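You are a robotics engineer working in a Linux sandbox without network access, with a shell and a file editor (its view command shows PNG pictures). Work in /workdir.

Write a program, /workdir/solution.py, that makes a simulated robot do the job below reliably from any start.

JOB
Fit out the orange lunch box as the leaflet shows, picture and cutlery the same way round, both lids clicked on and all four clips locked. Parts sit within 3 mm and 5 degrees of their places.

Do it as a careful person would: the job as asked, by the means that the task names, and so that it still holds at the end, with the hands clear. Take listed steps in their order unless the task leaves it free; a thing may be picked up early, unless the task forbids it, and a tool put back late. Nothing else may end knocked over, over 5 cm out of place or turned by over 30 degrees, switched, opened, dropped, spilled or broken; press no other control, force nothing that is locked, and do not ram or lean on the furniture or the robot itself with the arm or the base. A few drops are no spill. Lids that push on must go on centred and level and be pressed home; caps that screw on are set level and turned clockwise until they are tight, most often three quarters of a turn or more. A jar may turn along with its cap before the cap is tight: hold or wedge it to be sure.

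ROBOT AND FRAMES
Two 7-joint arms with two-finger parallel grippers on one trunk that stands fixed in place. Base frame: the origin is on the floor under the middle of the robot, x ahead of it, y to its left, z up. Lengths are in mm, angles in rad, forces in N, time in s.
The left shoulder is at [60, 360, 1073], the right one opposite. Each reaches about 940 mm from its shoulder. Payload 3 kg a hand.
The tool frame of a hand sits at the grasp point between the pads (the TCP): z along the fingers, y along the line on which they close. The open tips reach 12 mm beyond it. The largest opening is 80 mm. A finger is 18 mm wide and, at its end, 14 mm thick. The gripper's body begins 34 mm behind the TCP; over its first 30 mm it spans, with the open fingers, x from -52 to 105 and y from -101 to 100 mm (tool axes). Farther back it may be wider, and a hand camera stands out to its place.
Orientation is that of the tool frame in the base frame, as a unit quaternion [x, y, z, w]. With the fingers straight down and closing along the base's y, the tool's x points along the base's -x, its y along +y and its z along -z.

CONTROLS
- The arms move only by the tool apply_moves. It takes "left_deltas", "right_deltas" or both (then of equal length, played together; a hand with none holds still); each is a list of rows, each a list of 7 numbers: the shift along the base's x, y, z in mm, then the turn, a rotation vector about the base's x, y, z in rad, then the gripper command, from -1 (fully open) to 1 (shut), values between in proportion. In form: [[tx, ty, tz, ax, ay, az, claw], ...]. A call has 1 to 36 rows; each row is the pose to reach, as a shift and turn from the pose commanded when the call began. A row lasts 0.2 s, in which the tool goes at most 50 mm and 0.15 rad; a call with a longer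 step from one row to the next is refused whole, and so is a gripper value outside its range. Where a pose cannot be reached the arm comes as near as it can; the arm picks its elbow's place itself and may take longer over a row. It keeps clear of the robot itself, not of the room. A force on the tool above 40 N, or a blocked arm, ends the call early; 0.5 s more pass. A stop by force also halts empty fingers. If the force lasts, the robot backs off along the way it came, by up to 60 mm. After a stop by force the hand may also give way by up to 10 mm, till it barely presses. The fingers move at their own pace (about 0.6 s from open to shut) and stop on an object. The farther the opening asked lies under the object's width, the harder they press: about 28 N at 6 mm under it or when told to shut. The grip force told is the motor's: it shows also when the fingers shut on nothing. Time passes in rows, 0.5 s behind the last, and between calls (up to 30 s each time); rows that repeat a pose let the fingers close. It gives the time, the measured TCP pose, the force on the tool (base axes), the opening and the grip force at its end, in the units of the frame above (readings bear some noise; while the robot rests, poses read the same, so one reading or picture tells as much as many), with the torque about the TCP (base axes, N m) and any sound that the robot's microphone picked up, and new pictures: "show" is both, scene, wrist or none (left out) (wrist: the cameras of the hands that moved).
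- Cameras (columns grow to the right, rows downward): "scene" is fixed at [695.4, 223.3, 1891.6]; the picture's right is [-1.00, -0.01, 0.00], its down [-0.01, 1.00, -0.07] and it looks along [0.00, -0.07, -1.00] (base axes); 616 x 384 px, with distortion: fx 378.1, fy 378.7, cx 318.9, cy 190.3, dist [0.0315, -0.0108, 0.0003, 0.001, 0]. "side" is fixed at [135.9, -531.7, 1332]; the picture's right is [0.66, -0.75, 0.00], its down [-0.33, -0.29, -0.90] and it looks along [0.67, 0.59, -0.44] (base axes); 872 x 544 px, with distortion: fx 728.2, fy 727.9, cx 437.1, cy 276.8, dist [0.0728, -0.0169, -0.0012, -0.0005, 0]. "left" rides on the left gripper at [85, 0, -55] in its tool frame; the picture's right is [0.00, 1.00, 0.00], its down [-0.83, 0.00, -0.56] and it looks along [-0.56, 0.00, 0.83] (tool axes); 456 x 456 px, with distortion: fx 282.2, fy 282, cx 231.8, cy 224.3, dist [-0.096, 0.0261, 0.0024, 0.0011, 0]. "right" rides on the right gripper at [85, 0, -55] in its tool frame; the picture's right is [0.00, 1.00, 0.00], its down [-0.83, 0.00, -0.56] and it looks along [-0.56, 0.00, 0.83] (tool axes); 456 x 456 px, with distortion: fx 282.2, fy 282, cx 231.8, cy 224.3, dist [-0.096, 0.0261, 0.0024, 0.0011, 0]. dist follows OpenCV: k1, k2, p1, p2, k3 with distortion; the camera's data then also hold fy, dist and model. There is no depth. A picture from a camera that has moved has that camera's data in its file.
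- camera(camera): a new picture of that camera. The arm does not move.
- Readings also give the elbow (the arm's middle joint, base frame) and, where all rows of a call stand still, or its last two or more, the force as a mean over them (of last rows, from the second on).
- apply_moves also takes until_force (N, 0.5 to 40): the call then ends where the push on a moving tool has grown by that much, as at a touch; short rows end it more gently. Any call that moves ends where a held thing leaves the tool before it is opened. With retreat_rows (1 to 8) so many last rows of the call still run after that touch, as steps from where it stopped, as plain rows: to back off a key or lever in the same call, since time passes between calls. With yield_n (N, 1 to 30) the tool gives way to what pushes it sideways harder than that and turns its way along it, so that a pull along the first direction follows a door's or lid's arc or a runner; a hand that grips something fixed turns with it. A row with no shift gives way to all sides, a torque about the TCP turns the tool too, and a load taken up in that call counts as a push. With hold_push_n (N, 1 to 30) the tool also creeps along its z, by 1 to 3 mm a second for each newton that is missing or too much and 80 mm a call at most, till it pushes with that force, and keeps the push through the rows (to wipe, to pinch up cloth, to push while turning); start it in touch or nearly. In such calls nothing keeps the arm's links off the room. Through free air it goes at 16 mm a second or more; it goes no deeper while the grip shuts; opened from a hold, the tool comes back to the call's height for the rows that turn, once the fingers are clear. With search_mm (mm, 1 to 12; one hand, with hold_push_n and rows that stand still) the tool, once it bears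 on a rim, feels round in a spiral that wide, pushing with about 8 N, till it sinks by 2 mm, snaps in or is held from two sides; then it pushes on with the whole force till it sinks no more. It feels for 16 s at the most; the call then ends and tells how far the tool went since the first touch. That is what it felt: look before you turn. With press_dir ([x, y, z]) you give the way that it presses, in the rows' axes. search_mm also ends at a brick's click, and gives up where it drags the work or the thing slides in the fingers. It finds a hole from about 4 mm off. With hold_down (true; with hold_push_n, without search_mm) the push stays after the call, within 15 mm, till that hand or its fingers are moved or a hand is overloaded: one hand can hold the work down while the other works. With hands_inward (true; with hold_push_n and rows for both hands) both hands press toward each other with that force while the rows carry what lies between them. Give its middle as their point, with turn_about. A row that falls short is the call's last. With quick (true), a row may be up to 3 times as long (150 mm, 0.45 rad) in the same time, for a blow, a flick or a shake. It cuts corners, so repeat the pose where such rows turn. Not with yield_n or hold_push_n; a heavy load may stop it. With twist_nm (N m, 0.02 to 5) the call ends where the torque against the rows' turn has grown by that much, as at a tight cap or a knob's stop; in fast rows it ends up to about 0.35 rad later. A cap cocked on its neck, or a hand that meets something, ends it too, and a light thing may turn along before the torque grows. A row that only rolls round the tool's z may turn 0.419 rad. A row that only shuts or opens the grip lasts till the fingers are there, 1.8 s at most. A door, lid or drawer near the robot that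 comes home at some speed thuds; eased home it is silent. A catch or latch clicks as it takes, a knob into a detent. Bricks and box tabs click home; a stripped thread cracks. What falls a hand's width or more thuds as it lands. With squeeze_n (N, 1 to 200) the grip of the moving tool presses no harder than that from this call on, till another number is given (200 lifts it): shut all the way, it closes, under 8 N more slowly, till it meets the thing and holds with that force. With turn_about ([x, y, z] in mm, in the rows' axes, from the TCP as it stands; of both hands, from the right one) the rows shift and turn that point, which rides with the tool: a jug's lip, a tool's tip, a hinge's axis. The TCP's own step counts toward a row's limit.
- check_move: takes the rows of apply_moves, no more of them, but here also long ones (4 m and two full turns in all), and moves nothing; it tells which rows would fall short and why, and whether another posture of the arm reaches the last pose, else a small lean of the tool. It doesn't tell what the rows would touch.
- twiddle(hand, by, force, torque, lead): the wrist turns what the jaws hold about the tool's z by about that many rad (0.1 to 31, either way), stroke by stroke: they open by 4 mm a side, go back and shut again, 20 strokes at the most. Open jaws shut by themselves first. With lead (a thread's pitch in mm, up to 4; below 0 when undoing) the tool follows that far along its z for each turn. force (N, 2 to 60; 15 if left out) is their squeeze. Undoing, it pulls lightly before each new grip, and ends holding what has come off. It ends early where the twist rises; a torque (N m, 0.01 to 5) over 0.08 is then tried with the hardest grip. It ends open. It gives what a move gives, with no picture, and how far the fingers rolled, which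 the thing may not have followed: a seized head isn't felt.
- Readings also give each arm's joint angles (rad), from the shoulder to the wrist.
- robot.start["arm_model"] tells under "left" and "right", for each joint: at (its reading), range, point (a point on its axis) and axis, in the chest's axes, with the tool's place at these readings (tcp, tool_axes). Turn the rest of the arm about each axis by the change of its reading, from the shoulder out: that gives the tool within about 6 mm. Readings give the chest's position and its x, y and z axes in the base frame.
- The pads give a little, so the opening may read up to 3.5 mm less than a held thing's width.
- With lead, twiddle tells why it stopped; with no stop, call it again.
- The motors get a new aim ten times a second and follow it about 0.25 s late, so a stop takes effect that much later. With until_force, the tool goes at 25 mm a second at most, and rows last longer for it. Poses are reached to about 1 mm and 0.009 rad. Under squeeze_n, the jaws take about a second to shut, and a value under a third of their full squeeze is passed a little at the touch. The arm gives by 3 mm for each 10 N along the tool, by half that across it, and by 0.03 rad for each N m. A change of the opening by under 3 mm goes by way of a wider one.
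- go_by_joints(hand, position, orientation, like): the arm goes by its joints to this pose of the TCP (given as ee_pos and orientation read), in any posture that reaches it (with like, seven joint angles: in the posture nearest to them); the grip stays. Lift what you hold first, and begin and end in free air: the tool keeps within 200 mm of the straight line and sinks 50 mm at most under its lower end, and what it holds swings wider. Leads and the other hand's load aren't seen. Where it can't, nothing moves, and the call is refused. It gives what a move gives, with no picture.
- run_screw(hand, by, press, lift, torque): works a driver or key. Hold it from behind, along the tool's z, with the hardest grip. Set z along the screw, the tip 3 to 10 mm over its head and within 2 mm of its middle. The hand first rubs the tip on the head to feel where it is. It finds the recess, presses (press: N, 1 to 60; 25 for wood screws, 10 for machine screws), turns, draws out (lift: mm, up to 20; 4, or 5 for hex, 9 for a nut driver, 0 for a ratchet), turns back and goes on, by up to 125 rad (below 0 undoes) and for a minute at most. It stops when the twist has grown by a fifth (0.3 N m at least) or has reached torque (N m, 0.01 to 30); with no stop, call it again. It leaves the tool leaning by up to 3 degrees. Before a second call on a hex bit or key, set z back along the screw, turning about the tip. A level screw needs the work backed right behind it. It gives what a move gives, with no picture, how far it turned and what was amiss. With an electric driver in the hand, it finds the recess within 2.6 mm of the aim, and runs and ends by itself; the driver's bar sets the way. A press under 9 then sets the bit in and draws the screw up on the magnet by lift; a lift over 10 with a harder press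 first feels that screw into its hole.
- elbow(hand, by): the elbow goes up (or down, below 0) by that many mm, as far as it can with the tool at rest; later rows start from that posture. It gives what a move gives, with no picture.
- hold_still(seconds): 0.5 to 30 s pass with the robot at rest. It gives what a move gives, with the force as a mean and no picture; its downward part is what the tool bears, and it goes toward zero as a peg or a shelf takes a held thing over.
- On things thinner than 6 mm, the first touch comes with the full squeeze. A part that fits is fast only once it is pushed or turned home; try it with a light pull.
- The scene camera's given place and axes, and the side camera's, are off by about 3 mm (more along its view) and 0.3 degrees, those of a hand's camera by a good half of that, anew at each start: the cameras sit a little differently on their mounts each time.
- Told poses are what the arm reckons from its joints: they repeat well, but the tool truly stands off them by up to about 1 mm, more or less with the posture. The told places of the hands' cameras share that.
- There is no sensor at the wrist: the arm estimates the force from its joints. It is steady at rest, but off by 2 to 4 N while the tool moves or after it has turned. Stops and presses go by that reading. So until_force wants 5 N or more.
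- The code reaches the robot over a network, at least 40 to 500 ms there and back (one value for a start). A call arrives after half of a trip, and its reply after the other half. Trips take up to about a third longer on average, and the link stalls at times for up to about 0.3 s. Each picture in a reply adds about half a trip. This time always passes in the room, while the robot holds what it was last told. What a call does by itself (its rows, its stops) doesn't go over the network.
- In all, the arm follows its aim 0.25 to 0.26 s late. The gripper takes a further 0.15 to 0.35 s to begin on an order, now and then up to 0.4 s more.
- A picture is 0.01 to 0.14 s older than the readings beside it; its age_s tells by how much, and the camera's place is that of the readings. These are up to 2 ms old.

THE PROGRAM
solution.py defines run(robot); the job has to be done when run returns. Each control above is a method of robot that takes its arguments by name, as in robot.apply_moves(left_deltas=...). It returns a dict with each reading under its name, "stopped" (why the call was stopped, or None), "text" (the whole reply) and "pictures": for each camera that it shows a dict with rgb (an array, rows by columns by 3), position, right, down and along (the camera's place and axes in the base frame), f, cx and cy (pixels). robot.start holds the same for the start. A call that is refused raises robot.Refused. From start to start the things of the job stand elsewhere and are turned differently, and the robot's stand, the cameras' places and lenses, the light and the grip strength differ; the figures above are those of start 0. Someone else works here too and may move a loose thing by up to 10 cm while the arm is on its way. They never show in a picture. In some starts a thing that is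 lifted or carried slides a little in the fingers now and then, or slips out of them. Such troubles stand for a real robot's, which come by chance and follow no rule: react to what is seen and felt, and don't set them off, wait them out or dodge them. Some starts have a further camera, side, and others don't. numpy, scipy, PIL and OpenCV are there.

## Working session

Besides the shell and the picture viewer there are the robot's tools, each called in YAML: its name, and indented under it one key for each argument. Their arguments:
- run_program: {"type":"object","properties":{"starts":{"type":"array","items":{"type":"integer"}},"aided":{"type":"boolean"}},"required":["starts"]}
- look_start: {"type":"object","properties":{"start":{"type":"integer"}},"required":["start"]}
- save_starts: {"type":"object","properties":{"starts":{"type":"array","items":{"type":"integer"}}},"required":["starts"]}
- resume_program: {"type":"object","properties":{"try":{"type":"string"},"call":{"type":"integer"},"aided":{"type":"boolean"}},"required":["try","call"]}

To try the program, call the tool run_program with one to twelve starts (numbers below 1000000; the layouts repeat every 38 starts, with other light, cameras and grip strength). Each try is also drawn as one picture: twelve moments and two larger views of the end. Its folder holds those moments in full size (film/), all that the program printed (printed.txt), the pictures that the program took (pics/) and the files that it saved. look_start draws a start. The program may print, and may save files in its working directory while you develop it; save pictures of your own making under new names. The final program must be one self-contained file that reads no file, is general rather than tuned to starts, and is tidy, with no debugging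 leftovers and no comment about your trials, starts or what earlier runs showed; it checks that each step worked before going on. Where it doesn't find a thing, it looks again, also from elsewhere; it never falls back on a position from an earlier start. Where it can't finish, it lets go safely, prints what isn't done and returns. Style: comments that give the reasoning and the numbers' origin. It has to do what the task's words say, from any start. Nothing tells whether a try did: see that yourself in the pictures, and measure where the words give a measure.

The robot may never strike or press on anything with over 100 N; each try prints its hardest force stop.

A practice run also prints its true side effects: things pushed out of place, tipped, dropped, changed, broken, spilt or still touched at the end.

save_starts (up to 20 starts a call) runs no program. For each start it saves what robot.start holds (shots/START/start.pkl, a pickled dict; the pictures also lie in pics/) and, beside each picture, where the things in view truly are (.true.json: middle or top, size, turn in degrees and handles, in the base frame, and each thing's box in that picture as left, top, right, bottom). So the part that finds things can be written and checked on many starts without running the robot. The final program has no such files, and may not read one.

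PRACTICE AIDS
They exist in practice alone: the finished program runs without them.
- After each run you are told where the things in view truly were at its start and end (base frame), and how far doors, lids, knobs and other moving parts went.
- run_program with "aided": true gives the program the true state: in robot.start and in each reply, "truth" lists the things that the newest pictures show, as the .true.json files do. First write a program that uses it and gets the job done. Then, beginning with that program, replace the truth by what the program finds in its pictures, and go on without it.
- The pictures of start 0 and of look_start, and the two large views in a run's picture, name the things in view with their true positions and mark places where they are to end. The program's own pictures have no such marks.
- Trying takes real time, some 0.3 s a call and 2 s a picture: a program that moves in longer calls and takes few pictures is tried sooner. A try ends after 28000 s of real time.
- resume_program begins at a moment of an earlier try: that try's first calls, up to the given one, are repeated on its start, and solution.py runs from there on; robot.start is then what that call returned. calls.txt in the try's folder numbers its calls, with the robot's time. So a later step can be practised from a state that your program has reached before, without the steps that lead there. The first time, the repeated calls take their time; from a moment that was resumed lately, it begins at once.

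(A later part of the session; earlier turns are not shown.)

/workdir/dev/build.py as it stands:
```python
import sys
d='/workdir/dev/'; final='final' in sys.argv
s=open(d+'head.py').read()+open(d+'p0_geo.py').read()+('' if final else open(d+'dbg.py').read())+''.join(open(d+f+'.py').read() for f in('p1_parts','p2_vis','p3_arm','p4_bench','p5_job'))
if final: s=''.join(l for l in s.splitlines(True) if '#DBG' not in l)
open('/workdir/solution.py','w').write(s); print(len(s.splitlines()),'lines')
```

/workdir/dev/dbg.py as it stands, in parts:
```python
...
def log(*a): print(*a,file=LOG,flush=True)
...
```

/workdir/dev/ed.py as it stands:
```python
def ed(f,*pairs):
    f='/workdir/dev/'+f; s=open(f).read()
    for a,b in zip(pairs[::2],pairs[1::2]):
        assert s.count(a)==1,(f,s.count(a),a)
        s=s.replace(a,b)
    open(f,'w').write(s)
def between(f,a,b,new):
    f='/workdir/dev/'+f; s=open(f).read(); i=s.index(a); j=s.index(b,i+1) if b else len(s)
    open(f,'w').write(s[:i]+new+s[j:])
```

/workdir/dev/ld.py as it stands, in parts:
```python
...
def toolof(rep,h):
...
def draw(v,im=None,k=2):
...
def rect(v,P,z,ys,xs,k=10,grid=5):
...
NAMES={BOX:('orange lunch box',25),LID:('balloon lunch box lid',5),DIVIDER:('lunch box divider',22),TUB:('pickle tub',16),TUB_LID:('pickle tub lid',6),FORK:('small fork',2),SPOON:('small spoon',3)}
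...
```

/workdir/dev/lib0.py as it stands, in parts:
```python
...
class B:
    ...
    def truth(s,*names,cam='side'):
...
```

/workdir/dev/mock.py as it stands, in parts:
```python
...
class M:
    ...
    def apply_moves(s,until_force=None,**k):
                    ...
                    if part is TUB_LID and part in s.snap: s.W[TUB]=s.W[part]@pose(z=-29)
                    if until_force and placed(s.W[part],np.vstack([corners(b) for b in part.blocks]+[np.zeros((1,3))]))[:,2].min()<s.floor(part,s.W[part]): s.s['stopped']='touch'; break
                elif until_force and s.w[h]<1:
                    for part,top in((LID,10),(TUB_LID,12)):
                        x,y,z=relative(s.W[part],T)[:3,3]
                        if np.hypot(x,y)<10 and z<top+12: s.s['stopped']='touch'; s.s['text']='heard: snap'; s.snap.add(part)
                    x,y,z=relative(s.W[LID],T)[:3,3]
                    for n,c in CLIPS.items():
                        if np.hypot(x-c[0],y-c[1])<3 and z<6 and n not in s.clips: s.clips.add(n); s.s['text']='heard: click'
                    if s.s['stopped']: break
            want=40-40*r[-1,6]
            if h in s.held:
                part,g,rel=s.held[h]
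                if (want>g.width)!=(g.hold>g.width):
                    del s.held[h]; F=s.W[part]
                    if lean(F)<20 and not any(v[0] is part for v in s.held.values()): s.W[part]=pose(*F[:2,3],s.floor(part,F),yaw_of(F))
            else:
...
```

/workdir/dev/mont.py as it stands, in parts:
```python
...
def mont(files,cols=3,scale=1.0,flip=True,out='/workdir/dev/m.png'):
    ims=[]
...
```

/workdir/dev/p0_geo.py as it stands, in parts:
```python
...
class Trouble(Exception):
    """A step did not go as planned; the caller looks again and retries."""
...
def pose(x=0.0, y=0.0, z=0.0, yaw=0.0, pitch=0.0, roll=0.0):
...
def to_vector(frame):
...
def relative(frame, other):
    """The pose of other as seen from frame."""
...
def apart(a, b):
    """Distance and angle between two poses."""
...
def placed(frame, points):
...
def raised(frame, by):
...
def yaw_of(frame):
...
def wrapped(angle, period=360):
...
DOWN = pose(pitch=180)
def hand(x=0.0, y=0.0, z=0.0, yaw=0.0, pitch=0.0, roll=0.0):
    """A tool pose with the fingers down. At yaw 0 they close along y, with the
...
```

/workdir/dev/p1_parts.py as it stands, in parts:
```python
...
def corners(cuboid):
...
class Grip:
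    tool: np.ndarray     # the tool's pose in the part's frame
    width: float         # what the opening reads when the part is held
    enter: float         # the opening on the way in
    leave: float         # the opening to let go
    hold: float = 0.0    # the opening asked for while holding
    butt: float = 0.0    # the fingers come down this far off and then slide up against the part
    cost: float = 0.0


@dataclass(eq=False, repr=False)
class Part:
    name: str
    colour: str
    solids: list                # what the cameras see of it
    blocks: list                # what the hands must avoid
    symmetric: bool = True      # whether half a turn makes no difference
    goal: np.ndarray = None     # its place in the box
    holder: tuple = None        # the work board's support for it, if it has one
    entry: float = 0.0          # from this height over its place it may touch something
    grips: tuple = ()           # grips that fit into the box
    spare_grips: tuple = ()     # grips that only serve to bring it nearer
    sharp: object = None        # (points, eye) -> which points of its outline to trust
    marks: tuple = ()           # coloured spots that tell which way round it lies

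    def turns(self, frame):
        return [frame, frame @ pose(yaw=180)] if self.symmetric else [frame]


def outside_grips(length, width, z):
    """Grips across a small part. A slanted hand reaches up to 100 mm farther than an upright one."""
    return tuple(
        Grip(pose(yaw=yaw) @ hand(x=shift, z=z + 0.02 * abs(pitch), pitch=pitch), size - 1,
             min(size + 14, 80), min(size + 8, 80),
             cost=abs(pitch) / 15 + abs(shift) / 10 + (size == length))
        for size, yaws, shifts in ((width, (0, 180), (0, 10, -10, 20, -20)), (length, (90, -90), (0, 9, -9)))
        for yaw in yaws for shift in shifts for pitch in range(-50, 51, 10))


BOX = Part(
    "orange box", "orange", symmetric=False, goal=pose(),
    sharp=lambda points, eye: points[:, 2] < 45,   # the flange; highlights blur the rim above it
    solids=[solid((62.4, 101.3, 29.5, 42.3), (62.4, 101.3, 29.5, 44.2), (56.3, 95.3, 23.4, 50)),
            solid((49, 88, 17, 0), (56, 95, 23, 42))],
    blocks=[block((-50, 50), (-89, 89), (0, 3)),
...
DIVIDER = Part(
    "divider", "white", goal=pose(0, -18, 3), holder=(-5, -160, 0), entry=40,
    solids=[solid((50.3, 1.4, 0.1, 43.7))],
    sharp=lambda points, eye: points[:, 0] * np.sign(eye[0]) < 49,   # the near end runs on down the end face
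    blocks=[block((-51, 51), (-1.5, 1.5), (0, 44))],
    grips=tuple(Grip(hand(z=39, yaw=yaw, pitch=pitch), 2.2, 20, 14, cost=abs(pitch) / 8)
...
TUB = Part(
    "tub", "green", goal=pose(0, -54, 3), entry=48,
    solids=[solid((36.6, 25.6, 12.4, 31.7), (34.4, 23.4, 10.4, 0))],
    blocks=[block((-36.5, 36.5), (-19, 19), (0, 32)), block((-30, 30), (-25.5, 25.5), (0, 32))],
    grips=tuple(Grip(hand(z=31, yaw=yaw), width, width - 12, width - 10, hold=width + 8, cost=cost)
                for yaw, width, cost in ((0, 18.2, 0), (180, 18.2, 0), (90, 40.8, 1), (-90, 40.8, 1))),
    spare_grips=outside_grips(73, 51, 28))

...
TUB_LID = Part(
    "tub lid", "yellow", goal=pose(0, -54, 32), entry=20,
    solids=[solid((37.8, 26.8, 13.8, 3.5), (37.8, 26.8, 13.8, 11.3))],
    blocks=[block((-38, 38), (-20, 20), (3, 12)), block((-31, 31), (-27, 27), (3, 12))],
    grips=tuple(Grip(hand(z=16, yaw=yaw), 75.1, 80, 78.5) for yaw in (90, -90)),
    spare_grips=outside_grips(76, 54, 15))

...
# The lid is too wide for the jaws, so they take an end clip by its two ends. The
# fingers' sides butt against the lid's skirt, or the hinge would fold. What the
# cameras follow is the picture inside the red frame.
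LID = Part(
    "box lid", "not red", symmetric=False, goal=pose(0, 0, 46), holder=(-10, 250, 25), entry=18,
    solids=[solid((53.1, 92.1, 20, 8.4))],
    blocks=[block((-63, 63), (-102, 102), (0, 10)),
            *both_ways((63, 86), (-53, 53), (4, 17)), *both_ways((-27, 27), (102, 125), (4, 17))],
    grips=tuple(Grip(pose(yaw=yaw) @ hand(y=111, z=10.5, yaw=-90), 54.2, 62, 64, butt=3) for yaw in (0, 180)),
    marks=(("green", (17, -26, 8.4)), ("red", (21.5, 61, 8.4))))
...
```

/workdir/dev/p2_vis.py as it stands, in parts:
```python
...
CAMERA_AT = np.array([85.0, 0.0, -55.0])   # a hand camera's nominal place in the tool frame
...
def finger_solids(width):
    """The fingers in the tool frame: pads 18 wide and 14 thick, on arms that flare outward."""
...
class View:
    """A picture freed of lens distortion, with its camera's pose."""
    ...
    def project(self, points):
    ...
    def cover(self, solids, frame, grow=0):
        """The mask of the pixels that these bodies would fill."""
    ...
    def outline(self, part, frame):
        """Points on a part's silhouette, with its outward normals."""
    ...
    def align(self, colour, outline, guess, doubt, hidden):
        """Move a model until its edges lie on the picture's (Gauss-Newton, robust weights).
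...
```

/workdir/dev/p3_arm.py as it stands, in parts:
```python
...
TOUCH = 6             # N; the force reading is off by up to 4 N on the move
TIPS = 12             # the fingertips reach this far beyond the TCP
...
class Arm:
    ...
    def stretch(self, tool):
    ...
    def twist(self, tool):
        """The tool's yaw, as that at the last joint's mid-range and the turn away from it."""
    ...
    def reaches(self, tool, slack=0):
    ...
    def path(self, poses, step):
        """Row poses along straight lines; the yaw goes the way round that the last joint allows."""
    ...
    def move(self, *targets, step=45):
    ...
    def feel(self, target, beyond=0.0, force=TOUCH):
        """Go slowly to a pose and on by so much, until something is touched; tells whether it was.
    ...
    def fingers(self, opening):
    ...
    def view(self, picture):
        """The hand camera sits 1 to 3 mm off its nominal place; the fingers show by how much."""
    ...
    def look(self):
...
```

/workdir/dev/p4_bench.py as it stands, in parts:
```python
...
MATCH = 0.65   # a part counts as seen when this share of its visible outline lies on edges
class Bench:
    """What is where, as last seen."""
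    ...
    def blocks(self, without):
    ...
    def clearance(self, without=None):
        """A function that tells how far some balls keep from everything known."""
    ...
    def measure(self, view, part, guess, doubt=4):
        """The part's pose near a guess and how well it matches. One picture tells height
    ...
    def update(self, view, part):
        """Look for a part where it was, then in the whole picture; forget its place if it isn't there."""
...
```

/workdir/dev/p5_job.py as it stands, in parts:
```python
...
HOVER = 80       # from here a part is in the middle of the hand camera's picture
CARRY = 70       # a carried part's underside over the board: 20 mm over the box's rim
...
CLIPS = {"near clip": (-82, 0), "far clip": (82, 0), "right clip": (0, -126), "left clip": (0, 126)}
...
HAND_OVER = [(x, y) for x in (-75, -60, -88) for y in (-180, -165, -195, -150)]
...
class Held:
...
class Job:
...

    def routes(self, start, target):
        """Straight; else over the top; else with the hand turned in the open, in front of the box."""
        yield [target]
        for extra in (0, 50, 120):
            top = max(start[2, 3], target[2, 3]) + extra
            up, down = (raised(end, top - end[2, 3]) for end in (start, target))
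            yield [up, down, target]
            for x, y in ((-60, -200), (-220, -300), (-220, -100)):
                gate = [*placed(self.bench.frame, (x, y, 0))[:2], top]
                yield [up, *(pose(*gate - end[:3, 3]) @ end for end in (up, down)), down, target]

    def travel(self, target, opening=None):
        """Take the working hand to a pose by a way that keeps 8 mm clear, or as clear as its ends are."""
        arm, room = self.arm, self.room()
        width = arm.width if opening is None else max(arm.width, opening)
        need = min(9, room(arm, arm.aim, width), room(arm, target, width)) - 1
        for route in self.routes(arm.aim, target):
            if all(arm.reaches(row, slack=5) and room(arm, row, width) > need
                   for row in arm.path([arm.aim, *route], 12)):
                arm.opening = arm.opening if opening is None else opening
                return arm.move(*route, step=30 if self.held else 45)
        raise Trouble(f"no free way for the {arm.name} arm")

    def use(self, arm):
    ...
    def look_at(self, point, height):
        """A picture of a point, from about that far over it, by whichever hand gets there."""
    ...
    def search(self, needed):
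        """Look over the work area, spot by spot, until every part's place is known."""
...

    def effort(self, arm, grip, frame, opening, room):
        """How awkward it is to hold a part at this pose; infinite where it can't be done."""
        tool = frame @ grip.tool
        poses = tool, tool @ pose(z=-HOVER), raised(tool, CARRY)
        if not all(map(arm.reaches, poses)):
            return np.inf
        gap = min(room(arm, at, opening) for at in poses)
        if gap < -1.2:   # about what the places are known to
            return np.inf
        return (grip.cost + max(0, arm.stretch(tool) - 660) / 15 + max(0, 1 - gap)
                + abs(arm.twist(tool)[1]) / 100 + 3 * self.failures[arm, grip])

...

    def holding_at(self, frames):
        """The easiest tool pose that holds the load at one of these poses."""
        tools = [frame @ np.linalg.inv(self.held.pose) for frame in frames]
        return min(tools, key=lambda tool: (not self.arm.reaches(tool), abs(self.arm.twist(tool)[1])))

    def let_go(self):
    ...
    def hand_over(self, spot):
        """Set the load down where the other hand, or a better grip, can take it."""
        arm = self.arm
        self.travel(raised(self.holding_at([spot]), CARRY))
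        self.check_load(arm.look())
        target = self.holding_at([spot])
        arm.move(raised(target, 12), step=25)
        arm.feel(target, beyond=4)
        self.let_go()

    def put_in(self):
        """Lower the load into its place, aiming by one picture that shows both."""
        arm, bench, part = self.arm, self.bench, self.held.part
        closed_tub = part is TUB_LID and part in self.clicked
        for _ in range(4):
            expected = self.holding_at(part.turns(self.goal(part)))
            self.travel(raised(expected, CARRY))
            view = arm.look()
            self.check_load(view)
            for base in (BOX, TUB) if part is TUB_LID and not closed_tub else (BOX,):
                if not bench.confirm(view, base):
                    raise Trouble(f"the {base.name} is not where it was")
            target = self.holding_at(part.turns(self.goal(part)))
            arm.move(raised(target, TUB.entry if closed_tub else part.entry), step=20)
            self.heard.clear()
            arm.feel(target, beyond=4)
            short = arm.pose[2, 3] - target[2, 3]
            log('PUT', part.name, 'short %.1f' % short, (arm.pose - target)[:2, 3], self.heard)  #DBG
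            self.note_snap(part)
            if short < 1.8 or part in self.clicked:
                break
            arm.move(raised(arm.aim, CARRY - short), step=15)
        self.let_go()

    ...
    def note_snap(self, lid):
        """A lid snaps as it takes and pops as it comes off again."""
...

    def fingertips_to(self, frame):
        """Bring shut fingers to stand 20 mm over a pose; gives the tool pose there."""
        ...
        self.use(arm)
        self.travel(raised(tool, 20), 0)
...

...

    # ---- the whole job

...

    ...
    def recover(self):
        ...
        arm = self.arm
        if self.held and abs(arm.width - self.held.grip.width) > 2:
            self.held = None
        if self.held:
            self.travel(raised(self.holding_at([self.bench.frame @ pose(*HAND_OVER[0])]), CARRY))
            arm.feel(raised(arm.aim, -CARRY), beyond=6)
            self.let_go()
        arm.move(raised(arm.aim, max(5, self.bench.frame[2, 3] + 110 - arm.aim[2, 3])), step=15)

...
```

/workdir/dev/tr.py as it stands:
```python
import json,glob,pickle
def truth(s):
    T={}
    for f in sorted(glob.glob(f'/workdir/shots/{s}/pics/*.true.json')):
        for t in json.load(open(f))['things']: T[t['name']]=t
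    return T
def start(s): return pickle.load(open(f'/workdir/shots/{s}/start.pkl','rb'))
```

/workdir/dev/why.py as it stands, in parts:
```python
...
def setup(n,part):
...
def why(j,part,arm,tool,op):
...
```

```bash
cd /workdir/dev; cat > t.py <<'EOF'
from ed import *
ed('p1_parts.py','''    cost: float = 0.0

''','''    cost: float = 0.0
    hang: np.ndarray = None   # the part's pose in the tool frame once it is lifted

    def __post_init__(self):
        if self.hang is None:
            self.hang = np.linalg.inv(self.tool)

''','''    grips: tuple = ()           # grips that fit''','''    guided: float = 1.8         # from this height down it drops home by itself
    grips: tuple = ()           # grips that fit''',
'holder=(-5, -160, 0), entry=40,','holder=(-5, -160, 0), entry=40, guided=15,',
'goal=pose(0, -54, 3), entry=48,','goal=pose(0, -54, 3), entry=52, guided=6,',
'spare_grips=outside_grips(73, 51, 28))','spare_grips=outside_grips(73, 51, [28]) + wall_grips(72, 50, 28))',
'spare_grips=outside_grips(76, 54, 15))','spare_grips=outside_grips(76, 54, [15, 17, 19]))',
'''    grips=tuple(Grip(pose(yaw=yaw) @ hand(y=111, z=10.5, yaw=-90), 54.2, 62, 64, butt=3) for yaw in (0, 180)),''',
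'''    grips=tuple(Grip(pose(yaw=yaw) @ hand(y=111, z=10.5, yaw=-90), 54.2, 62, 64, butt=3,
                     hang=relative(hand(y=111, z=10.5, yaw=-90, pitch=3), pose(yaw=yaw))) for yaw in (0, 180)),''',
"or the hinge would fold. What the\n# cameras","or the hinge would fold; it droops\n# by 3 degrees. What the cameras")
between('p1_parts.py','def outside_grips','BOX = Part','''SLANTS = range(-50, 51, 10)   # a slanted hand reaches up to 90 mm farther than an upright one


def outside_grips(length, width, heights):
    """Grips across a small part. The higher ones keep the tips off a step beside it."""
    return tuple(
        Grip(pose(yaw=yaw) @ hand(x=shift, z=z + 0.02 * abs(pitch), pitch=pitch), size - 1,
             min(size + 14, 80), min(size + 8, 80),
             cost=abs(pitch) / 15 + abs(shift) / 10 + (size == length) + (z - heights[0]) / 2)
        for size, yaws, shifts in ((width, (0, 180), (0, 10, -10, 20, -20)), (length, (90, -90), (0, 9, -9)))
        for yaw in yaws for shift in shifts for pitch in SLANTS for z in heights)


def wall_grips(length, width, z):
    """Pinches on a tub's wall. If the hand leans outward too, the tub tips up as the fingers shut."""
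    walls = [pose(yaw=yaw) @ pose(shift, size / 2, z)
             for size, yaws, shifts in ((width, (0, 180), (0, 14, -14)), (length, (90, -90), [0]))
             for yaw in yaws for shift in shifts]
    tools = [(hand(yaw=yaw, pitch=pitch), abs(pitch) / 15) for yaw in (0, 180) for pitch in SLANTS]
    return tuple(
        Grip(wall @ pose(roll=-out) @ tool, 1, 22, 14, cost=3 + cost + out / 8,
             hang=np.linalg.inv(wall @ pose(roll=-4) @ tool))   # the wall itself leans by 4 degrees
        for wall in walls for tool, cost in tools for out in (4, 12, 20))


''')
between('p5_job.py','    def routes(self','    def travel(self','''    def routes(self, start, target):
        """Straight; else over the top; else with the hand turned in the open, in front of the box."""
        yield [target]
        for rise, drop in itertools.product((0, 50, 120), repeat=2):
            up, down = raised(start, rise), raised(target, drop)
            yield [up, down, target]
            for x, y in ((-60, -200), (-220, -300), (-220, -100)):
                gate = placed(self.bench.frame, (x, y, 0))[:2]
                yield [up, *(pose(*gate - end[:2, 3]) @ end for end in (up, down)), down, target]

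''')
between('p5_job.py','    def effort(self','    def holding_at','''    def effort(self, arm, grip, tool, opening, room):
        """How awkward it is to take or leave a part with the tool there; infinite where it can't be done."""
        poses = tool, tool @ pose(z=-HOVER), raised(tool, 20)
        if not all(map(arm.reaches, poses)):
            return np.inf
        gap = min(room(arm, at, opening) for at in poses)
        if gap < -1.2:   # about what the places are known to
            return np.inf
        return (grip.cost + max(0, arm.stretch(tool) - 660) / 15 + max(0, 1 - gap)
                + abs(arm.twist(tool)[1]) / 100 + 3 * self.failures[arm, grip])

    def ways_in(self, part, room):
        """The arms and grips that can put a part in its place, each with the effort."""
        for arm, grip in itertools.product(self.arms, part.grips):
            effort = min(self.effort(arm, grip, goal @ np.linalg.inv(grip.hang), grip.leave, room)
                         for goal in part.turns(self.goal(part)))
            if effort < np.inf:
                yield effort + (arm is not self.arm) / 2, arm, grip

    def ranked(self, frame, ways, room):
        """Those of these ways that can take a part at this pose, the easiest first."""
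        ways = [(more + self.effort(arm, grip, frame @ grip.tool, grip.enter, room), arm, grip)
                for more, arm, grip in ways]
        return sorted((way for way in ways if way[0] < np.inf), key=lambda way: way[0])

    def free_spots(self, part, room):
        """Poses on the board from which a part can be put in, each with the effort."""
        gap, ways = self.bench.clearance(part), list(self.ways_in(part, room))
        body = np.vstack([corners(cuboid) for cuboid in part.blocks]) + [0, 0, 6]
        for (x, y), yaw in itertools.product(HAND_OVER, range(0, 360, 30)):
            spot = self.bench.frame @ pose(x, y, yaw=yaw)
            if gap(np.c_[placed(spot, body), np.full(len(body), 4)]) > 0:
                yield from [(effort, spot) for effort, _, _ in self.ranked(spot, ways, room)[:1]]

    def best_spot(self, arm, grip, spots, room):
        """The easiest of these spots to set a part down on, or None."""
        efforts = [more + self.effort(arm, grip, spot @ np.linalg.inv(grip.hang), grip.leave, room)
                   for more, spot in spots]
        return spots[np.argmin(efforts)][1] if min(efforts, default=np.inf) < np.inf else None

    def plan(self, part):
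        """The arm and grip to take a part with, and where to set it down if they can't put it in."""
        at, room = self.bench.where[part], self.room(part)
        for _, arm, grip in self.ranked(at, self.ways_in(part, room), room):
            return arm, grip, None
        spots = list(self.free_spots(part, room))
        for _, arm, grip in self.ranked(at, itertools.product([0], self.arms, part.spare_grips + part.grips), room):
            if (spot := self.best_spot(arm, grip, spots, room)) is not None:
                return arm, grip, spot
        return None

    def approach(self, part):
        """Bring a hand over a part and see that it is still there, for it may
        have been moved while the arm was on its way. Gives the plan."""
        bench = self.bench
        for _ in range(5):
            self.search(part)
            expected, plan = bench.where[part], self.plan(part)
            if plan is None:   # perhaps it was seen poorly
                if view := self.look_at(expected[:3, 3], 110):
                    bench.update(view, part)
                continue
            arm, grip, spot = plan
            log('PLAN', part.name, arm.name, to_vector(grip.tool @ DOWN), grip.width, None if spot is None else to_vector(relative(bench.frame, spot)))  #DBG
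            self.use(arm)
            self.travel(expected @ grip.tool @ pose(z=-HOVER), grip.enter)
            if (bench.update(arm.look(), part) and max(apart(expected, bench.where[part])) < 6
                    and self.ranked(bench.where[part], [(0, arm, grip)], self.room(part))):
                return plan
        raise Trouble(f"neither hand can take the {part.name} as it lies")

    def take(self, part):
        """Pick a part up; gives the spot to hand it over at, or None if it can go straight in."""
        bench = self.bench
        arm, grip, spot = self.approach(part)
        tool = bench.where[part] @ grip.tool
        beside = tool @ pose(x=grip.butt)
        arm.move(beside @ pose(z=-24))
        if arm.feel(beside):
            if relative(beside, arm.pose)[2, 3] < -2:
                self.failures[arm, grip] += 1
                raise Trouble(f"the fingers met something over the {part.name}")
            tool = tool @ pose(z=relative(tool, arm.pose)[2, 3] - 0.7)   # off the surface it lies on
            arm.move(tool)
        if grip.butt:
            arm.move(tool @ pose(x=-1.5), step=2)
        arm.fingers(grip.hold)
        if abs(arm.width - grip.width) > 2:
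            self.failures[arm, grip] += 1
            width = arm.width
            arm.fingers(grip.enter)
            raise Trouble(f"the grip on the {part.name} reads {width} mm instead of {grip.width}")
        x, _, z = relative(arm.pose, bench.where.pop(part) @ grip.tool)[:3, 3]
        self.held = Held(part, grip, pose(x, 0, z) @ grip.hang)
        self.placed.discard(part)
        arm.move(raised(arm.aim, 20), step=7)
        arm.move(arm.aim @ pose(z=(CARRY - 15) / arm.aim[2, 2]), step=25)   # back the way the hand came
        return spot

    def check_load(self, view):
        """Measure how the part sits in the hand. It can slide along the pads and swing
        between them, but they fix it across."""
        held, tool = self.held, self.arm.pose
        if abs(self.arm.width - held.grip.width) > 1.5:
            raise Trouble(f"the {held.part.name} has slipped")
        if held.part is not DIVIDER:   # that is seen edge-on, and its slot seats it however it hangs
            frame, match, seen = view.align(held.part.colour, lambda at: view.outline(held.part, at @ held.pose),
                                            tool, (2, 1, 1.5, 0.7, 3, 1), view.hidden)
            log('  in hand', held.part.name, '%.2f seen %.2f' % (match, seen), to_vector(relative(tool, frame)), 'off nominal', to_vector(relative(tool, frame) @ held.pose @ np.linalg.inv(held.grip.hang)))  #DBG
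            if match < MATCH:
                raise Trouble(f"the {held.part.name} doesn't sit in the hand as it should")
            held.pose = relative(tool, frame) @ held.pose
        view.hidden |= view.cover(map(corners, held.part.blocks), tool @ held.pose, 3)

''')
ed('p5_job.py','if short < 1.8 or part','if short < part.guided or part',
'''        arm.move(raised(target, 12), step=25)
        arm.feel(target, beyond=4)
        self.let_go()
''','''        arm.move(raised(target, 12), step=25)
        arm.feel(target, beyond=4)
        self.let_go()

    def put_aside(self):
        """Set down a load that hangs in an unknown way, feeling for the board from high up."""
        held, self.held = self.held, None
        room = self.room()
        spot = self.best_spot(self.arm, held.grip, list(self.free_spots(held.part, room)), room)
        self.held = held
        if spot is not None:
            self.travel(raised(self.holding_at([spot]), CARRY))
        self.arm.feel(raised(self.arm.aim, -CARRY), beyond=6)
        self.let_go()
''','''            self.travel(raised(self.holding_at([self.bench.frame @ pose(*HAND_OVER[0])]), CARRY))
            arm.feel(raised(arm.aim, -CARRY), beyond=6)
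            self.let_go()
''','''            self.put_aside()
''','self.held.grip.width) > 2:\n            self.held = None','self.held.grip.width) > 1.5:\n            self.held = None')
between('p5_job.py','    def fingertips_to','    # ---- the whole job','''    def fingertips_to(self, tools, height):
        """Bring shut fingers to stand that far short of the first pose that an arm reaches, and give it."""
        for tool, arm in itertools.product(tools, sorted(self.arms, key=lambda other: other is not self.arm)):
            if arm.reaches(tool) and arm.reaches(tool @ pose(z=-height)):
                self.use(arm)
                self.travel(tool @ pose(z=-height), 0)
                if arm.width > 1:
                    arm.fingers(0)
                self.heard.clear()
                return tool
        raise Trouble("it is out of reach")

    def press_home(self, lid):
        top = corners(lid.blocks[0])[:, 2].max()
        yaws = sorted(range(0, 360, 90), key=lambda yaw: apart(self.goal(lid) @ hand(yaw=yaw), self.arm.aim)[1])
        tool = self.fingertips_to([self.goal(lid) @ hand(z=top + TIPS, yaw=yaw) for yaw in yaws], 20)
        for force in (TOUCH, 12, 20):
            self.arm.feel(raised(tool, 2), beyond=5 + force / 2, force=force)
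            log('PRESS', lid.name, 'short %.1f' % (self.arm.pose - tool)[2, 3], self.heard)  #DBG
            self.arm.move(raised(tool, 12), step=6)
            self.note_snap(lid)
            if lid in self.clicked:
                return

    def lock(self, clip):
        """Wipe a clip down. Where the arm is too short for that, the hand slants as little as it can."""
        x, y = CLIPS[clip]
        lid = self.bench.where[LID]
        lid = pose(*lid[:3, 3], wrapped(yaw_of(lid), 180))
        tool = self.fingertips_to([lid @ hand(x, y + aside, 3, pitch=pitch)
                                   for pitch in range(0, 21, 2) for aside in ((0, 15, 30) if x else [0])], 37)
        self.arm.feel(tool, force=15)
        away = pose(*(tool - lid)[:2, 3] / 25) @ self.arm.aim   # so as not to brush it open again
        self.arm.move(away, away @ pose(z=-42), step=12)
        log('CLIP', clip, self.heard)  #DBG
        self.note_snap(LID)
        if "click" in self.heard:
            self.clicked.add(clip)

''')
EOF
python3 t.py; python3 build.py; python3 mock.py 0 3 10 13 18 27 32 35 2>&1 | grep -v "fitted out" | uniq | cut -c1-200
```

```text
1198 lines
Not done: far clip, right clip, left clip
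0 divider 0.7 tub 0.1 tub lid 0.1 fork 0.3 spoon 0.4 box lid 0.3 calls 149 pics 26 6 s
tub lid: the tub is not where it was
Not done: tub lid, fork, spoon, box lid, near clip, far clip, right clip, left clip
3 divider 0.2 tub 0.0 tub lid 134.1 fork 326.7 spoon 326.3 box lid 251.1 calls 106 pics 20 6 s
tub lid: neither hand can take the tub lid as it lies
Not done: tub lid, fork, spoon, box lid, near clip, far clip, right clip, left clip
10 divider 0.2 tub 0.0 tub lid 271.4 fork 326.7 spoon 326.3 box lid 251.1 calls 70 pics 38 21 s
13 divider 0.3 tub 0.1 tub lid 0.2 fork 0.5 spoon 0.1 box lid 0.3 calls 126 pics 25 5 s
Not done: far clip, right clip, left clip
18 divider 0.7 tub 0.0 tub lid 0.2 fork 0.4 spoon 0.5 box lid 0.1 calls 147 pics 27 7 s
tub lid: the tub is not where it was
27 divider 0.2 tub 0.0 tub lid 0.1 fork 0.5 spoon 0.4 box lid 0.2 calls 128 pics 26 7 s
tub lid: the tub is not where it was
32 divider 0.5 tub 0.1 tub lid 0.3 fork 0.5 spoon 0.3 box lid 0.2 calls 116 pics 23 4 s
tub: the tub doesn't sit in the hand as it should
Not done: far clip, right clip, left clip
35 divider 0.3 tub 0.0 tub lid 0.1 fork 0.3 spoon 0.4 box lid 0.3 calls 151 pics 27 8 s
```

```bash
cd /workdir/dev; sed -i 's/np.hypot(x-c\[0\],y-c\[1\])<3 and/abs(x-c[0])<3 and abs(y-c[1])<(40 if c[0] else 3) and/' mock.py; python3 mock.py 10 >/dev/null; grep "measure tub lid" /tmp/mock/log.txt | tail -2 | cut -c1-170; cat > t.py <<'EOF'
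from why import *
for n,part in ((10,TUB_LID),):
    m,j=setup(n,part); at=j.bench.where[part]; arm=j.arms[1]; R=[]
    for g in part.spare_grips+part.grips:
        t=at@g.tool
        if arm.reaches(t): R.append((min(why(j,part,arm,p,g.enter)+(k,) for k,p in enumerate((t,t@pose(z=-HOVER),raised(t,20)))),to_vector(g.tool@DOWN).round().tolist(),round(arm.stretch(t)),len(R),g))
    R.sort(reverse=True); print(n,*[r[:3] for r in R[:5]],sep='\n')
    g=R[0][-1]; room=j.room(part)
    for e,s in list(j.free_spots(part,room))[:10]:
        t=s@g.tool; print(to_vector(relative(m.B,s)),arm.reaches(t),why(j,part,arm,t,g.leave))
EOF
python3 t.py
```

```text
  measure tub lid free 1.00 flat 1.00 seen 1.00 [ 132.7 -287.2   -8.8   -0.    -0.   151.9] free-flat [ 0.   0.   0.1 -0.2 -0.1  0. ]
  measure tub lid free 1.00 flat 1.00 seen 1.00 [ 132.8 -287.1   -8.8   -0.    -0.   152. ] free-flat [ 0.  -0.   0.  -0.3 -0.1  0. ]
10
((-1.7, 'board', [9.0, 54.0, 12.0], 0), [0.0, 0.0, 19.0, -16.0, -16.0, -89.0], 664)
((-1.7, 'board', [9.0, 54.0, 12.0], 0), [0.0, 0.0, 17.0, -16.0, -16.0, -89.0], 664)
((-1.7, 'board', [9.0, 54.0, 12.0], 0), [0.0, 0.0, 15.0, -16.0, -16.0, -89.0], 665)
((-2.0, 'board', [9.0, 54.0, 12.0], 0), [-0.0, 9.0, 19.0, -0.0, -0.0, -90.0], 697)
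((-2.2, 'flat', [-9.0, -54.0, 12.0], 0), [0.0, 0.0, 20.0, -24.0, -24.0, -88.0], 650)
[ -75. -180.    0.    0.    0.    0.] False (-13.3, 'orange box', [90.0, 28.0, -70.0])
[ -75. -180.    0.    0.    0.   60.] True (-1.6, 'orange box', [8.0, 75.0, -44.0])
[ -75. -180.    0.    0.    0.   90.] True (5.0, 'board', [9.0, 40.0, 12.0])
[ -75. -180.    0.    0.    0.  120.] True (5.0, 'board', [9.0, 40.0, 12.0])
[ -75. -180.    0.    0.    0.  150.] True (5.0, 'board', [9.0, 40.0, 12.0])
[ -75. -180.    0.    0.    0.  180.] True (1.2, 'stand', [-9.0, -54.0, 12.0])
[ -75. -180.    0.   -0.   -0. -120.] True (4.2, 'orange box', [-8.0, -90.0, -44.0])
[ -75. -180.    0.   -0.   -0.  -90.] True (-1.7, 'orange box', [8.0, -90.0, -44.0])
[ -75. -180.    0.    0.    0.  -60.] True (-17.6, 'orange box', [90.0, -28.0, -70.0])
[ -75. -180.    0.    0.    0.  -30.] False (-17.6, 'orange box', [90.0, 28.0, -70.0])
```

run_program:
  starts: [23]
  aided: true

```text
start 23: the program ran to its end; ended at 195 s after 120 calls; force stops 0; side effects: none; picture: runs/016_start23/film.png
truly, at the start (base frame, mm): lunch box divider middle [680.0, 75.0, 791.0], turned -90.0 degrees; pickle tub middle [721.0, 0.0, 785.0], turned -90.0 degrees; small spoon middle [647.0, -50.0, 784.0], turned -90.0 degrees; small fork middle [605.0, -50.0, 783.0], turned -90.0 degrees; pickle tub lid middle [717.0, -169.0, 771.0], turned -166.0 degrees; balloon lunch box lid middle [675.0, 485.0, 799.0], turned -90.0 degrees; purple lunch box left end clip middle [695.0, -380.0, 932.0], turned to -0.0 degrees (shut 0.0, open 110.0); purple lunch box near side clip middle [635.0, -484.0, 932.0], turned to -0.0 degrees (shut 0.0, open 110.0); purple lunch box lid middle [700.0, -480.0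, 941.0], turned -87.0 degrees; purple lunch box middle [700.0, -480.0, 915.0], turned -87.0 degrees; orange lunch box middle [685.0, 235.0, 794.0], turned -90.0 degrees; orange lunch box right end clip middle [675.0, 371.0, 805.0], turned to 110.0 degrees (shut 0.0, open 110.0); lunch box work board middle [665.0, 235.0, 779.0], turned -90.0 degrees; purple lunch box far side clip middle [764.0, -477.0, 932.0], turned to -0.0 degrees (shut 0.0, open 110.0); orange lunch box near side clip middle [600.0, 485.0, 805.0], turned to 110.0 degrees (shut 0.0, open 110.0)
truly, at the end (base frame, mm): lunch box divider middle [687.0, 217.0, 794.0], turned -90.0 degrees; pickle tub middle [685.0, 181.0, 788.0], turned -90.0 degrees; small spoon middle [647.0, -50.0, 784.0], turned -90.0 degrees; small fork middle [605.0, -50.0, 783.0], turned -90.0 degrees; pickle tub lid middle [717.0, -169.0, 771.0], turned -166.0 degrees; balloon lunch box lid middle [675.0, 485.0, 799.0], turned -90.0 degrees; purple lunch box near side clip middle [635.0, -484.0, 932.0], turned to -0.0 degrees (shut 0.0, open 110.0); orange lunch box near side clip middle [600.0, 485.0, 805.0], turned to 109.9 degrees (shut 0.0, open 110.0); purple lunch box lid middle [700.0, -480.0, 941.0], turned -87.0 degrees; purple lunch box left end clip middle [695.0, -380.0, 932.0], turned to -0.0 degrees (shut 0.0, open 110.0); purple lunch box middle [700.0, -480.0, 915.0], turned -87.0 degrees; orange lunch box right end clip middle [675.0, 371.0, 805.0], turned to 109.9 degrees (shut 0.0, open 110.0); orange lunch box left end clip middle [675.0, 598.0, 805.0], turned to 109.9 degrees (shut 0.0, open 110.0); purple lunch box far side clip middle [764.0, -477.0, 932.0], turned to -0.0 degrees (shut 0.0, open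 110.0); lunch box work board middle [665.0, 235.0, 779.0], turned -90.0 degrees; orange lunch box far side clip middle [750.0, 485.0, 805.0], turned to 109.9 degrees (shut 0.0, open 110.0)
truly, parts that move: purple lunch box left end clip turns from 0 (shut) to 110 (open) degrees: -0 at the start, -0 to -0 on the way, -0 at the end; purple lunch box near side clip turns from 0 (shut) to 110 (open) degrees: -0 at the start, -0 to -0 on the way, -0 at the end; orange lunch box right end clip turns from 0 (shut) to 110 (open) degrees: 110 at the start, 109.9 to 110 on the way, 109.9 at the end; purple lunch box far side clip turns from 0 (shut) to 110 (open) degrees: -0 at the start, -0 to -0 on the way, -0 at the end; orange lunch box near side clip turns from 0 (shut) to 110 (open) degrees: 110 at the start, 109.9 to 110 on the way, 109.9 at the end; orange lunch box far side clip turns from 0 (shut) to 110 (open) degrees: 110 at the start, 109.9 to 110 on the way, 109.9 at the end; pink lunch box right end clip turns from 0 (shut) to 110 (open) degrees: -0 at the start, -0 to -0 on the way, -0 at the end; orange lunch box left end clip turns from 0 (shut) to 110 (open) degrees: 109.9 at the start, 109.9 to 109.9 on the way, 109.9 at the end
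Not done: tub, tub lid, fork, spoon, box lid, near clip, far clip, right clip, left clip
```

```bash
cd /workdir/runs/016_start23; sed -n '28,100p' log.txt | grep -v "^    [0-9]" | sed 's/| spoon.*| box/| box/' | cut -c1-170
```

```text
  LOOK 3 | div 687 218 864 y0 t0 | tub 721 0 785 y0 t0 | box 685 235 794 y0 t0
  confirm orange box 0.99 seen 0.95 [-0.3  0.2 -0.4  0.   0.   0. ]
PUT divider short 0.5 [ 0.2 -0.1] []
  LOOK 4 | div 687 217 794 y0 t0 | tub 721 0 785 y0 t0 | box 685 235 794 y0 t0
  measure orange box free 0.97 flat 0.97 seen 1.00 [-0.1  0.3 -0.6  0.   0.  -0.1] free-flat [-0.1 -0.1 -0.   0.2  0.2  0.1]
  measure divider free 0.93 flat 0.93 seen 1.00 [  0.2 -17.5   3.1  -0.    0.   -0.1] free-flat [-1.8 -0.7  2.4 -1.3 -0.5  0. ]
INSPECT divider 0.8 mm 0.1 deg [ 0.3  0.1  0.7 -0.  -0.   0. ]
STEP tub
PLAN tub left [ 0.  0. 31.  0. -0.  0.] 18.2 None
  LOOK 5 | div 687 217 794 y0 t0 | tub 721 0 785 y0 t0 | box 685 235 794 y0 t0
  measure tub free 0.99 flat 0.98 seen 1.00 [  36.3 -235.3   -0.2    0.     0.    -0.1] free-flat [-0.   0.1  0.   0.3  0.2 -0. ]
  LOOK 6 | div 687 217 794 y0 t0 | tub 684 182 857 y0 t0 | box 685 235 794 y0 t0
  in hand tub 0.85 seen 0.76 [-0.2  0.1  0.7 -0.3  0.5 -0. ] off nominal [-0.4  0.1  1.1 -0.3  0.5 -0. ]
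  confirm orange box 0.99 seen 0.72 [-0.5  0.2 -0.1  0.   0.   0.1]
PUT tub short 0.5 [-0.1 -0.6] []
  LOOK 7 | div 687 217 794 y0 t0 | tub 684 181 788 y0 t0 | box 685 235 794 y0 t0
  measure orange box free 0.97 flat 0.97 seen 1.00 [-0.   0.2 -0.6  0.   0.1 -0.1] free-flat [-0.2  0.   0.  -0.   0.3  0. ]
  measure tub free 0.57 flat 0.57 seen 1.00 [ -0.9 -53.8   2.9  -0.    0.   -0.2] free-flat [-0.1 -0.1 -0.  -0.3  0.2 -0.1]
  measure tub free 0.58 flat 0.57 seen 1.00 [ -0.9 -53.8   2.9  -0.    0.   -0.2] free-flat [ 0.3 -0.8 -0.6 -1.4 -0.3  0.1]
  measure tub free 0.73 flat 0.57 seen 1.00 [ -0.9 -53.9   2.9  -0.    0.   -0.2] free-flat [ 0.7 -0.7 -1.2 -1.  -0.9  0.6]
  measure tub free 0.58 flat 0.57 seen 1.00 [ -0.9 -53.8   2.9   0.    0.  179.8] free-flat [-0.1  0.6 -0.3  1.2  0.1 -0. ]
  measure tub free 0.60 flat 0.57 seen 1.00 [ -0.9 -53.9   2.9  -0.    0.   -0.2] free-flat [ 0.7 -1.7 -1.2 -3.1 -0.9  0.3]
  measure tub free 0.78 flat 0.57 seen 1.00 [ -0.8 -53.9   2.8   0.    0.  179.8] free-flat [ -4.2   4.7  -5.6   6.2 -14.6  -2.7]
INSPECT tub 7.9 mm 16.1 deg [  3.4  -4.8  -5.2  22.5   9.5 175.4]
  measure divider free 0.93 flat 0.94 seen 1.00 [  0.1 -17.7   3.1  -0.    0.    0. ] free-flat [-1.8 -0.5  2.6 -1.1 -0.5  0. ]
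INSPECT divider 0.8 mm 0.1 deg [ 0.1  0.1  0.8 -0.  -0.1  0.1]
STEP tub
PLAN tub left [  0.   0.  31.   0.  -0. 180.] 18.2 None
  LOOK 8 | div 687 217 794 y0 t0 | tub 684 181 788 y0 t0 | box 685 235 794 y0 t0
  measure tub free 0.91 flat 1.00 seen 1.00 [ -1.3 -54.2   2.9   0.   -0.  180. ] free-flat [ 2.1 -1.3  1.9 -2.3 -4.4 -0.7]
PLAN tub left [  0.   0.  31.   0.  -0. 180.] 18.2 None
  LOOK 9 | div 687 217 794 y0 t0 | tub 684 181 788 y0 t0 | box 685 235 794 y0 t0
  measure tub free 0.73 flat 0.73 seen 1.00 [  -1.2  -53.8    3.    -0.     0.  -180. ] free-flat [ 0.1 -0.1  0.1 -0.2 -0.4 -0. ]
  LOOK 10 | div 687 217 794 y0 t0 | tub 685 181 857 y-1 t0 | box 685 235 794 y0 t0
  in hand tub 0.82 seen 0.76 [-1.  -0.1  0.9 -0.5  0.8  0.2] off nominal [-0.9 -0.1  0.4 -0.5  0.8  0.2]
  confirm orange box 0.99 seen 0.74 [-0.2 -0.5 -0.   0.   0.   0. ]
PUT tub short 0.4 [ 0.4 -0.1] []
  LOOK 11 | div 687 217 794 y0 t0 | tub 684 181 788 y0 t0 | box 685 235 794 y0 t0
```

```bash
cd /workdir/dev; cat >> ld.py <<'EOF'

def runview(run,i):
    """The i-th LOOK of a run, as the program saw it, and the bench frame's origin."""
    d=glob.glob(f'/workdir/runs/{run}*')[0]; h,T,w,errs,O=pickle.load(open(d+'/shots.pkl','rb'))[i]
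    f=[x for x in sorted(glob.glob(d+'/pics/*.png')) if not os.path.basename(x).startswith('000') and ('left' in x or 'right' in x)][i]
    p=json.load(open(f[:-4]+'.json')); p['rgb']=cv2.imread(f)[:,:,::-1]
    v=View(p,placed(T,CAMERA_AT+np.median(errs,axis=0))); v.hidden|=v.cover(finger_solids(w),T,2); v.tool=T; v.file=f
    return v,pose(*O)
EOF
cat > t.py <<'EOF'
from ld import *
for p,(n,h) in NAMES.items(): print(truth(23)[n])
ims=[]
for i in (7,9):
    v,B=runview('016',i); b=Bench(B); b.where={BOX:B,DIVIDER:B@DIVIDER.goal}
    print(b.measure(v,TUB,B@TUB.goal)[1]); im=draw(v,k=4); c=(v.project(placed(B,[0,-45,20]))*4).astype(int)-330; c=np.maximum(c,0); ims.append(im[c[1]:c[1]+660,c[0]:c[0]+660])
mont(ims,2)
EOF
python3 t.py | cut -c1-250
```

```text
{'name': 'orange lunch box', 'centre': [685.0, 235.0, 794.0], 'size': [203.0, 125.0, 50.0], 'yaw': -90.0, 'tilt': 0, 'foot_top_z': [769.0, 819.0], 'box': [333, 321, 487, 403]}
{'name': 'balloon lunch box lid', 'centre': [675.0, 485.0, 799.0], 'size': [204.0, 126.0, 10.0], 'yaw': -90.0, 'tilt': 0, 'foot_top_z': [794.0, 804.0], 'box': [151, 376, 356, 465]}
{'name': 'lunch box divider', 'centre': [680.0, 75.0, 791.0], 'size': [3.0, 102.0, 44.0], 'yaw': -90.0, 'tilt': 0, 'foot_top_z': [769.0, 813.0], 'box': [464, 317, 517, 357]}
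{'name': 'pickle tub', 'centre': [721.0, 0.0, 785.0], 'size': [51.0, 73.0, 32.0], 'yaw': -90.0, 'tilt': 0, 'foot_top_z': [769.0, 801.0], 'box': [474, 308, 523, 337]}
{'name': 'pickle tub lid', 'centre': [717.0, -169.0, 771.0], 'size': [54.0, 76.0, 12.0], 'yaw': -166.0, 'tilt': 9, 'foot_top_z': [758.0, 785.0], 'box': [539, 305, 579, 319]}
{'name': 'small fork', 'centre': [605.0, -50.0, 783.0], 'size': [90.0, 21.0, 4.0], 'yaw': -90.0, 'tilt': 0, 'foot_top_z': [781.0, 785.0], 'box': [558, 325, 597, 342]}
{'name': 'small spoon', 'centre': [647.0, -50.0, 784.0], 'size': [90.0, 24.0, 6.0], 'yaw': -90.0, 'tilt': 0, 'foot_top_z': [781.0, 787.0], 'box': [535, 319, 573, 336]}
0.5700358887834917
0.7285048998836452
```

View /workdir/dev/m.png

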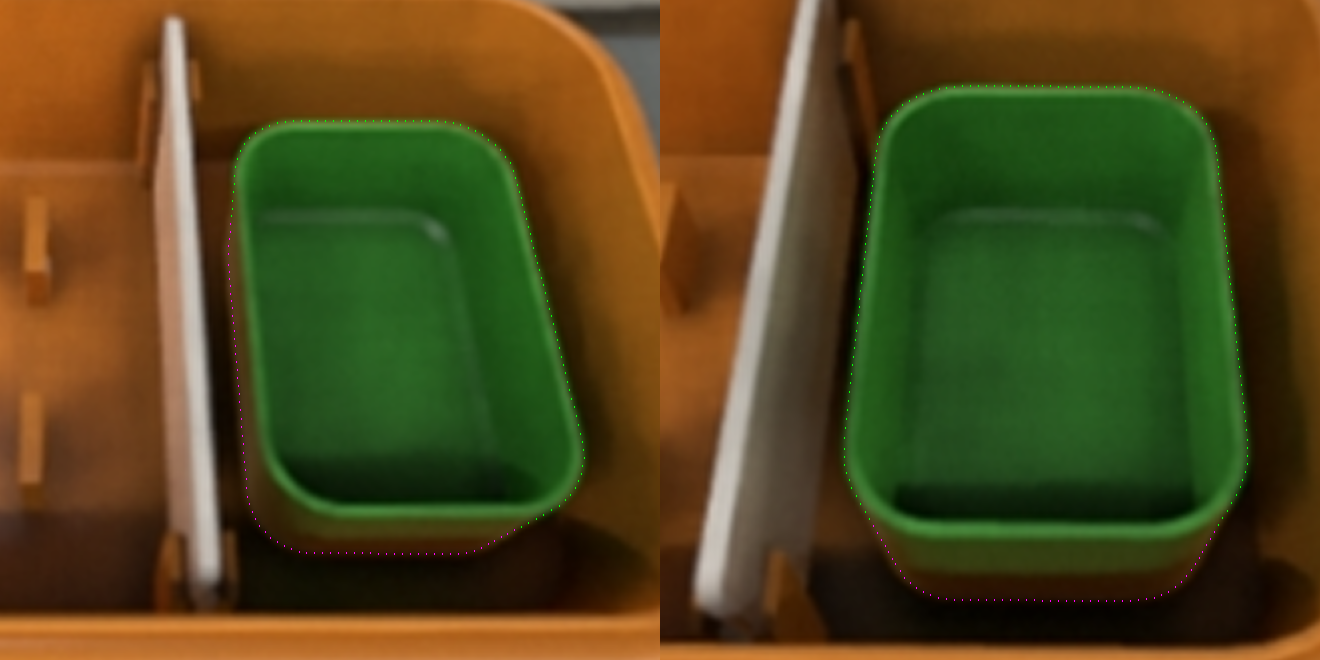

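```bash
cd /workdir/dev; cat > t.py <<'EOF'
from ld import *
ims=[]
for s in (10,13):
    st=start(s); T=toolof(st,'right'); v=View(st['pictures']['right'],placed(T,CAMERA_AT)); X,Y,_=truth(s)['orange lunch box']['centre']
    ims.append(rect(v,pose(X,Y,769),-8,(-560,-160),(70,340),k=2.2,grid=20))
mont(ims,1,flip=False)
EOF
python3 t.py
```

```text
(no output)
```

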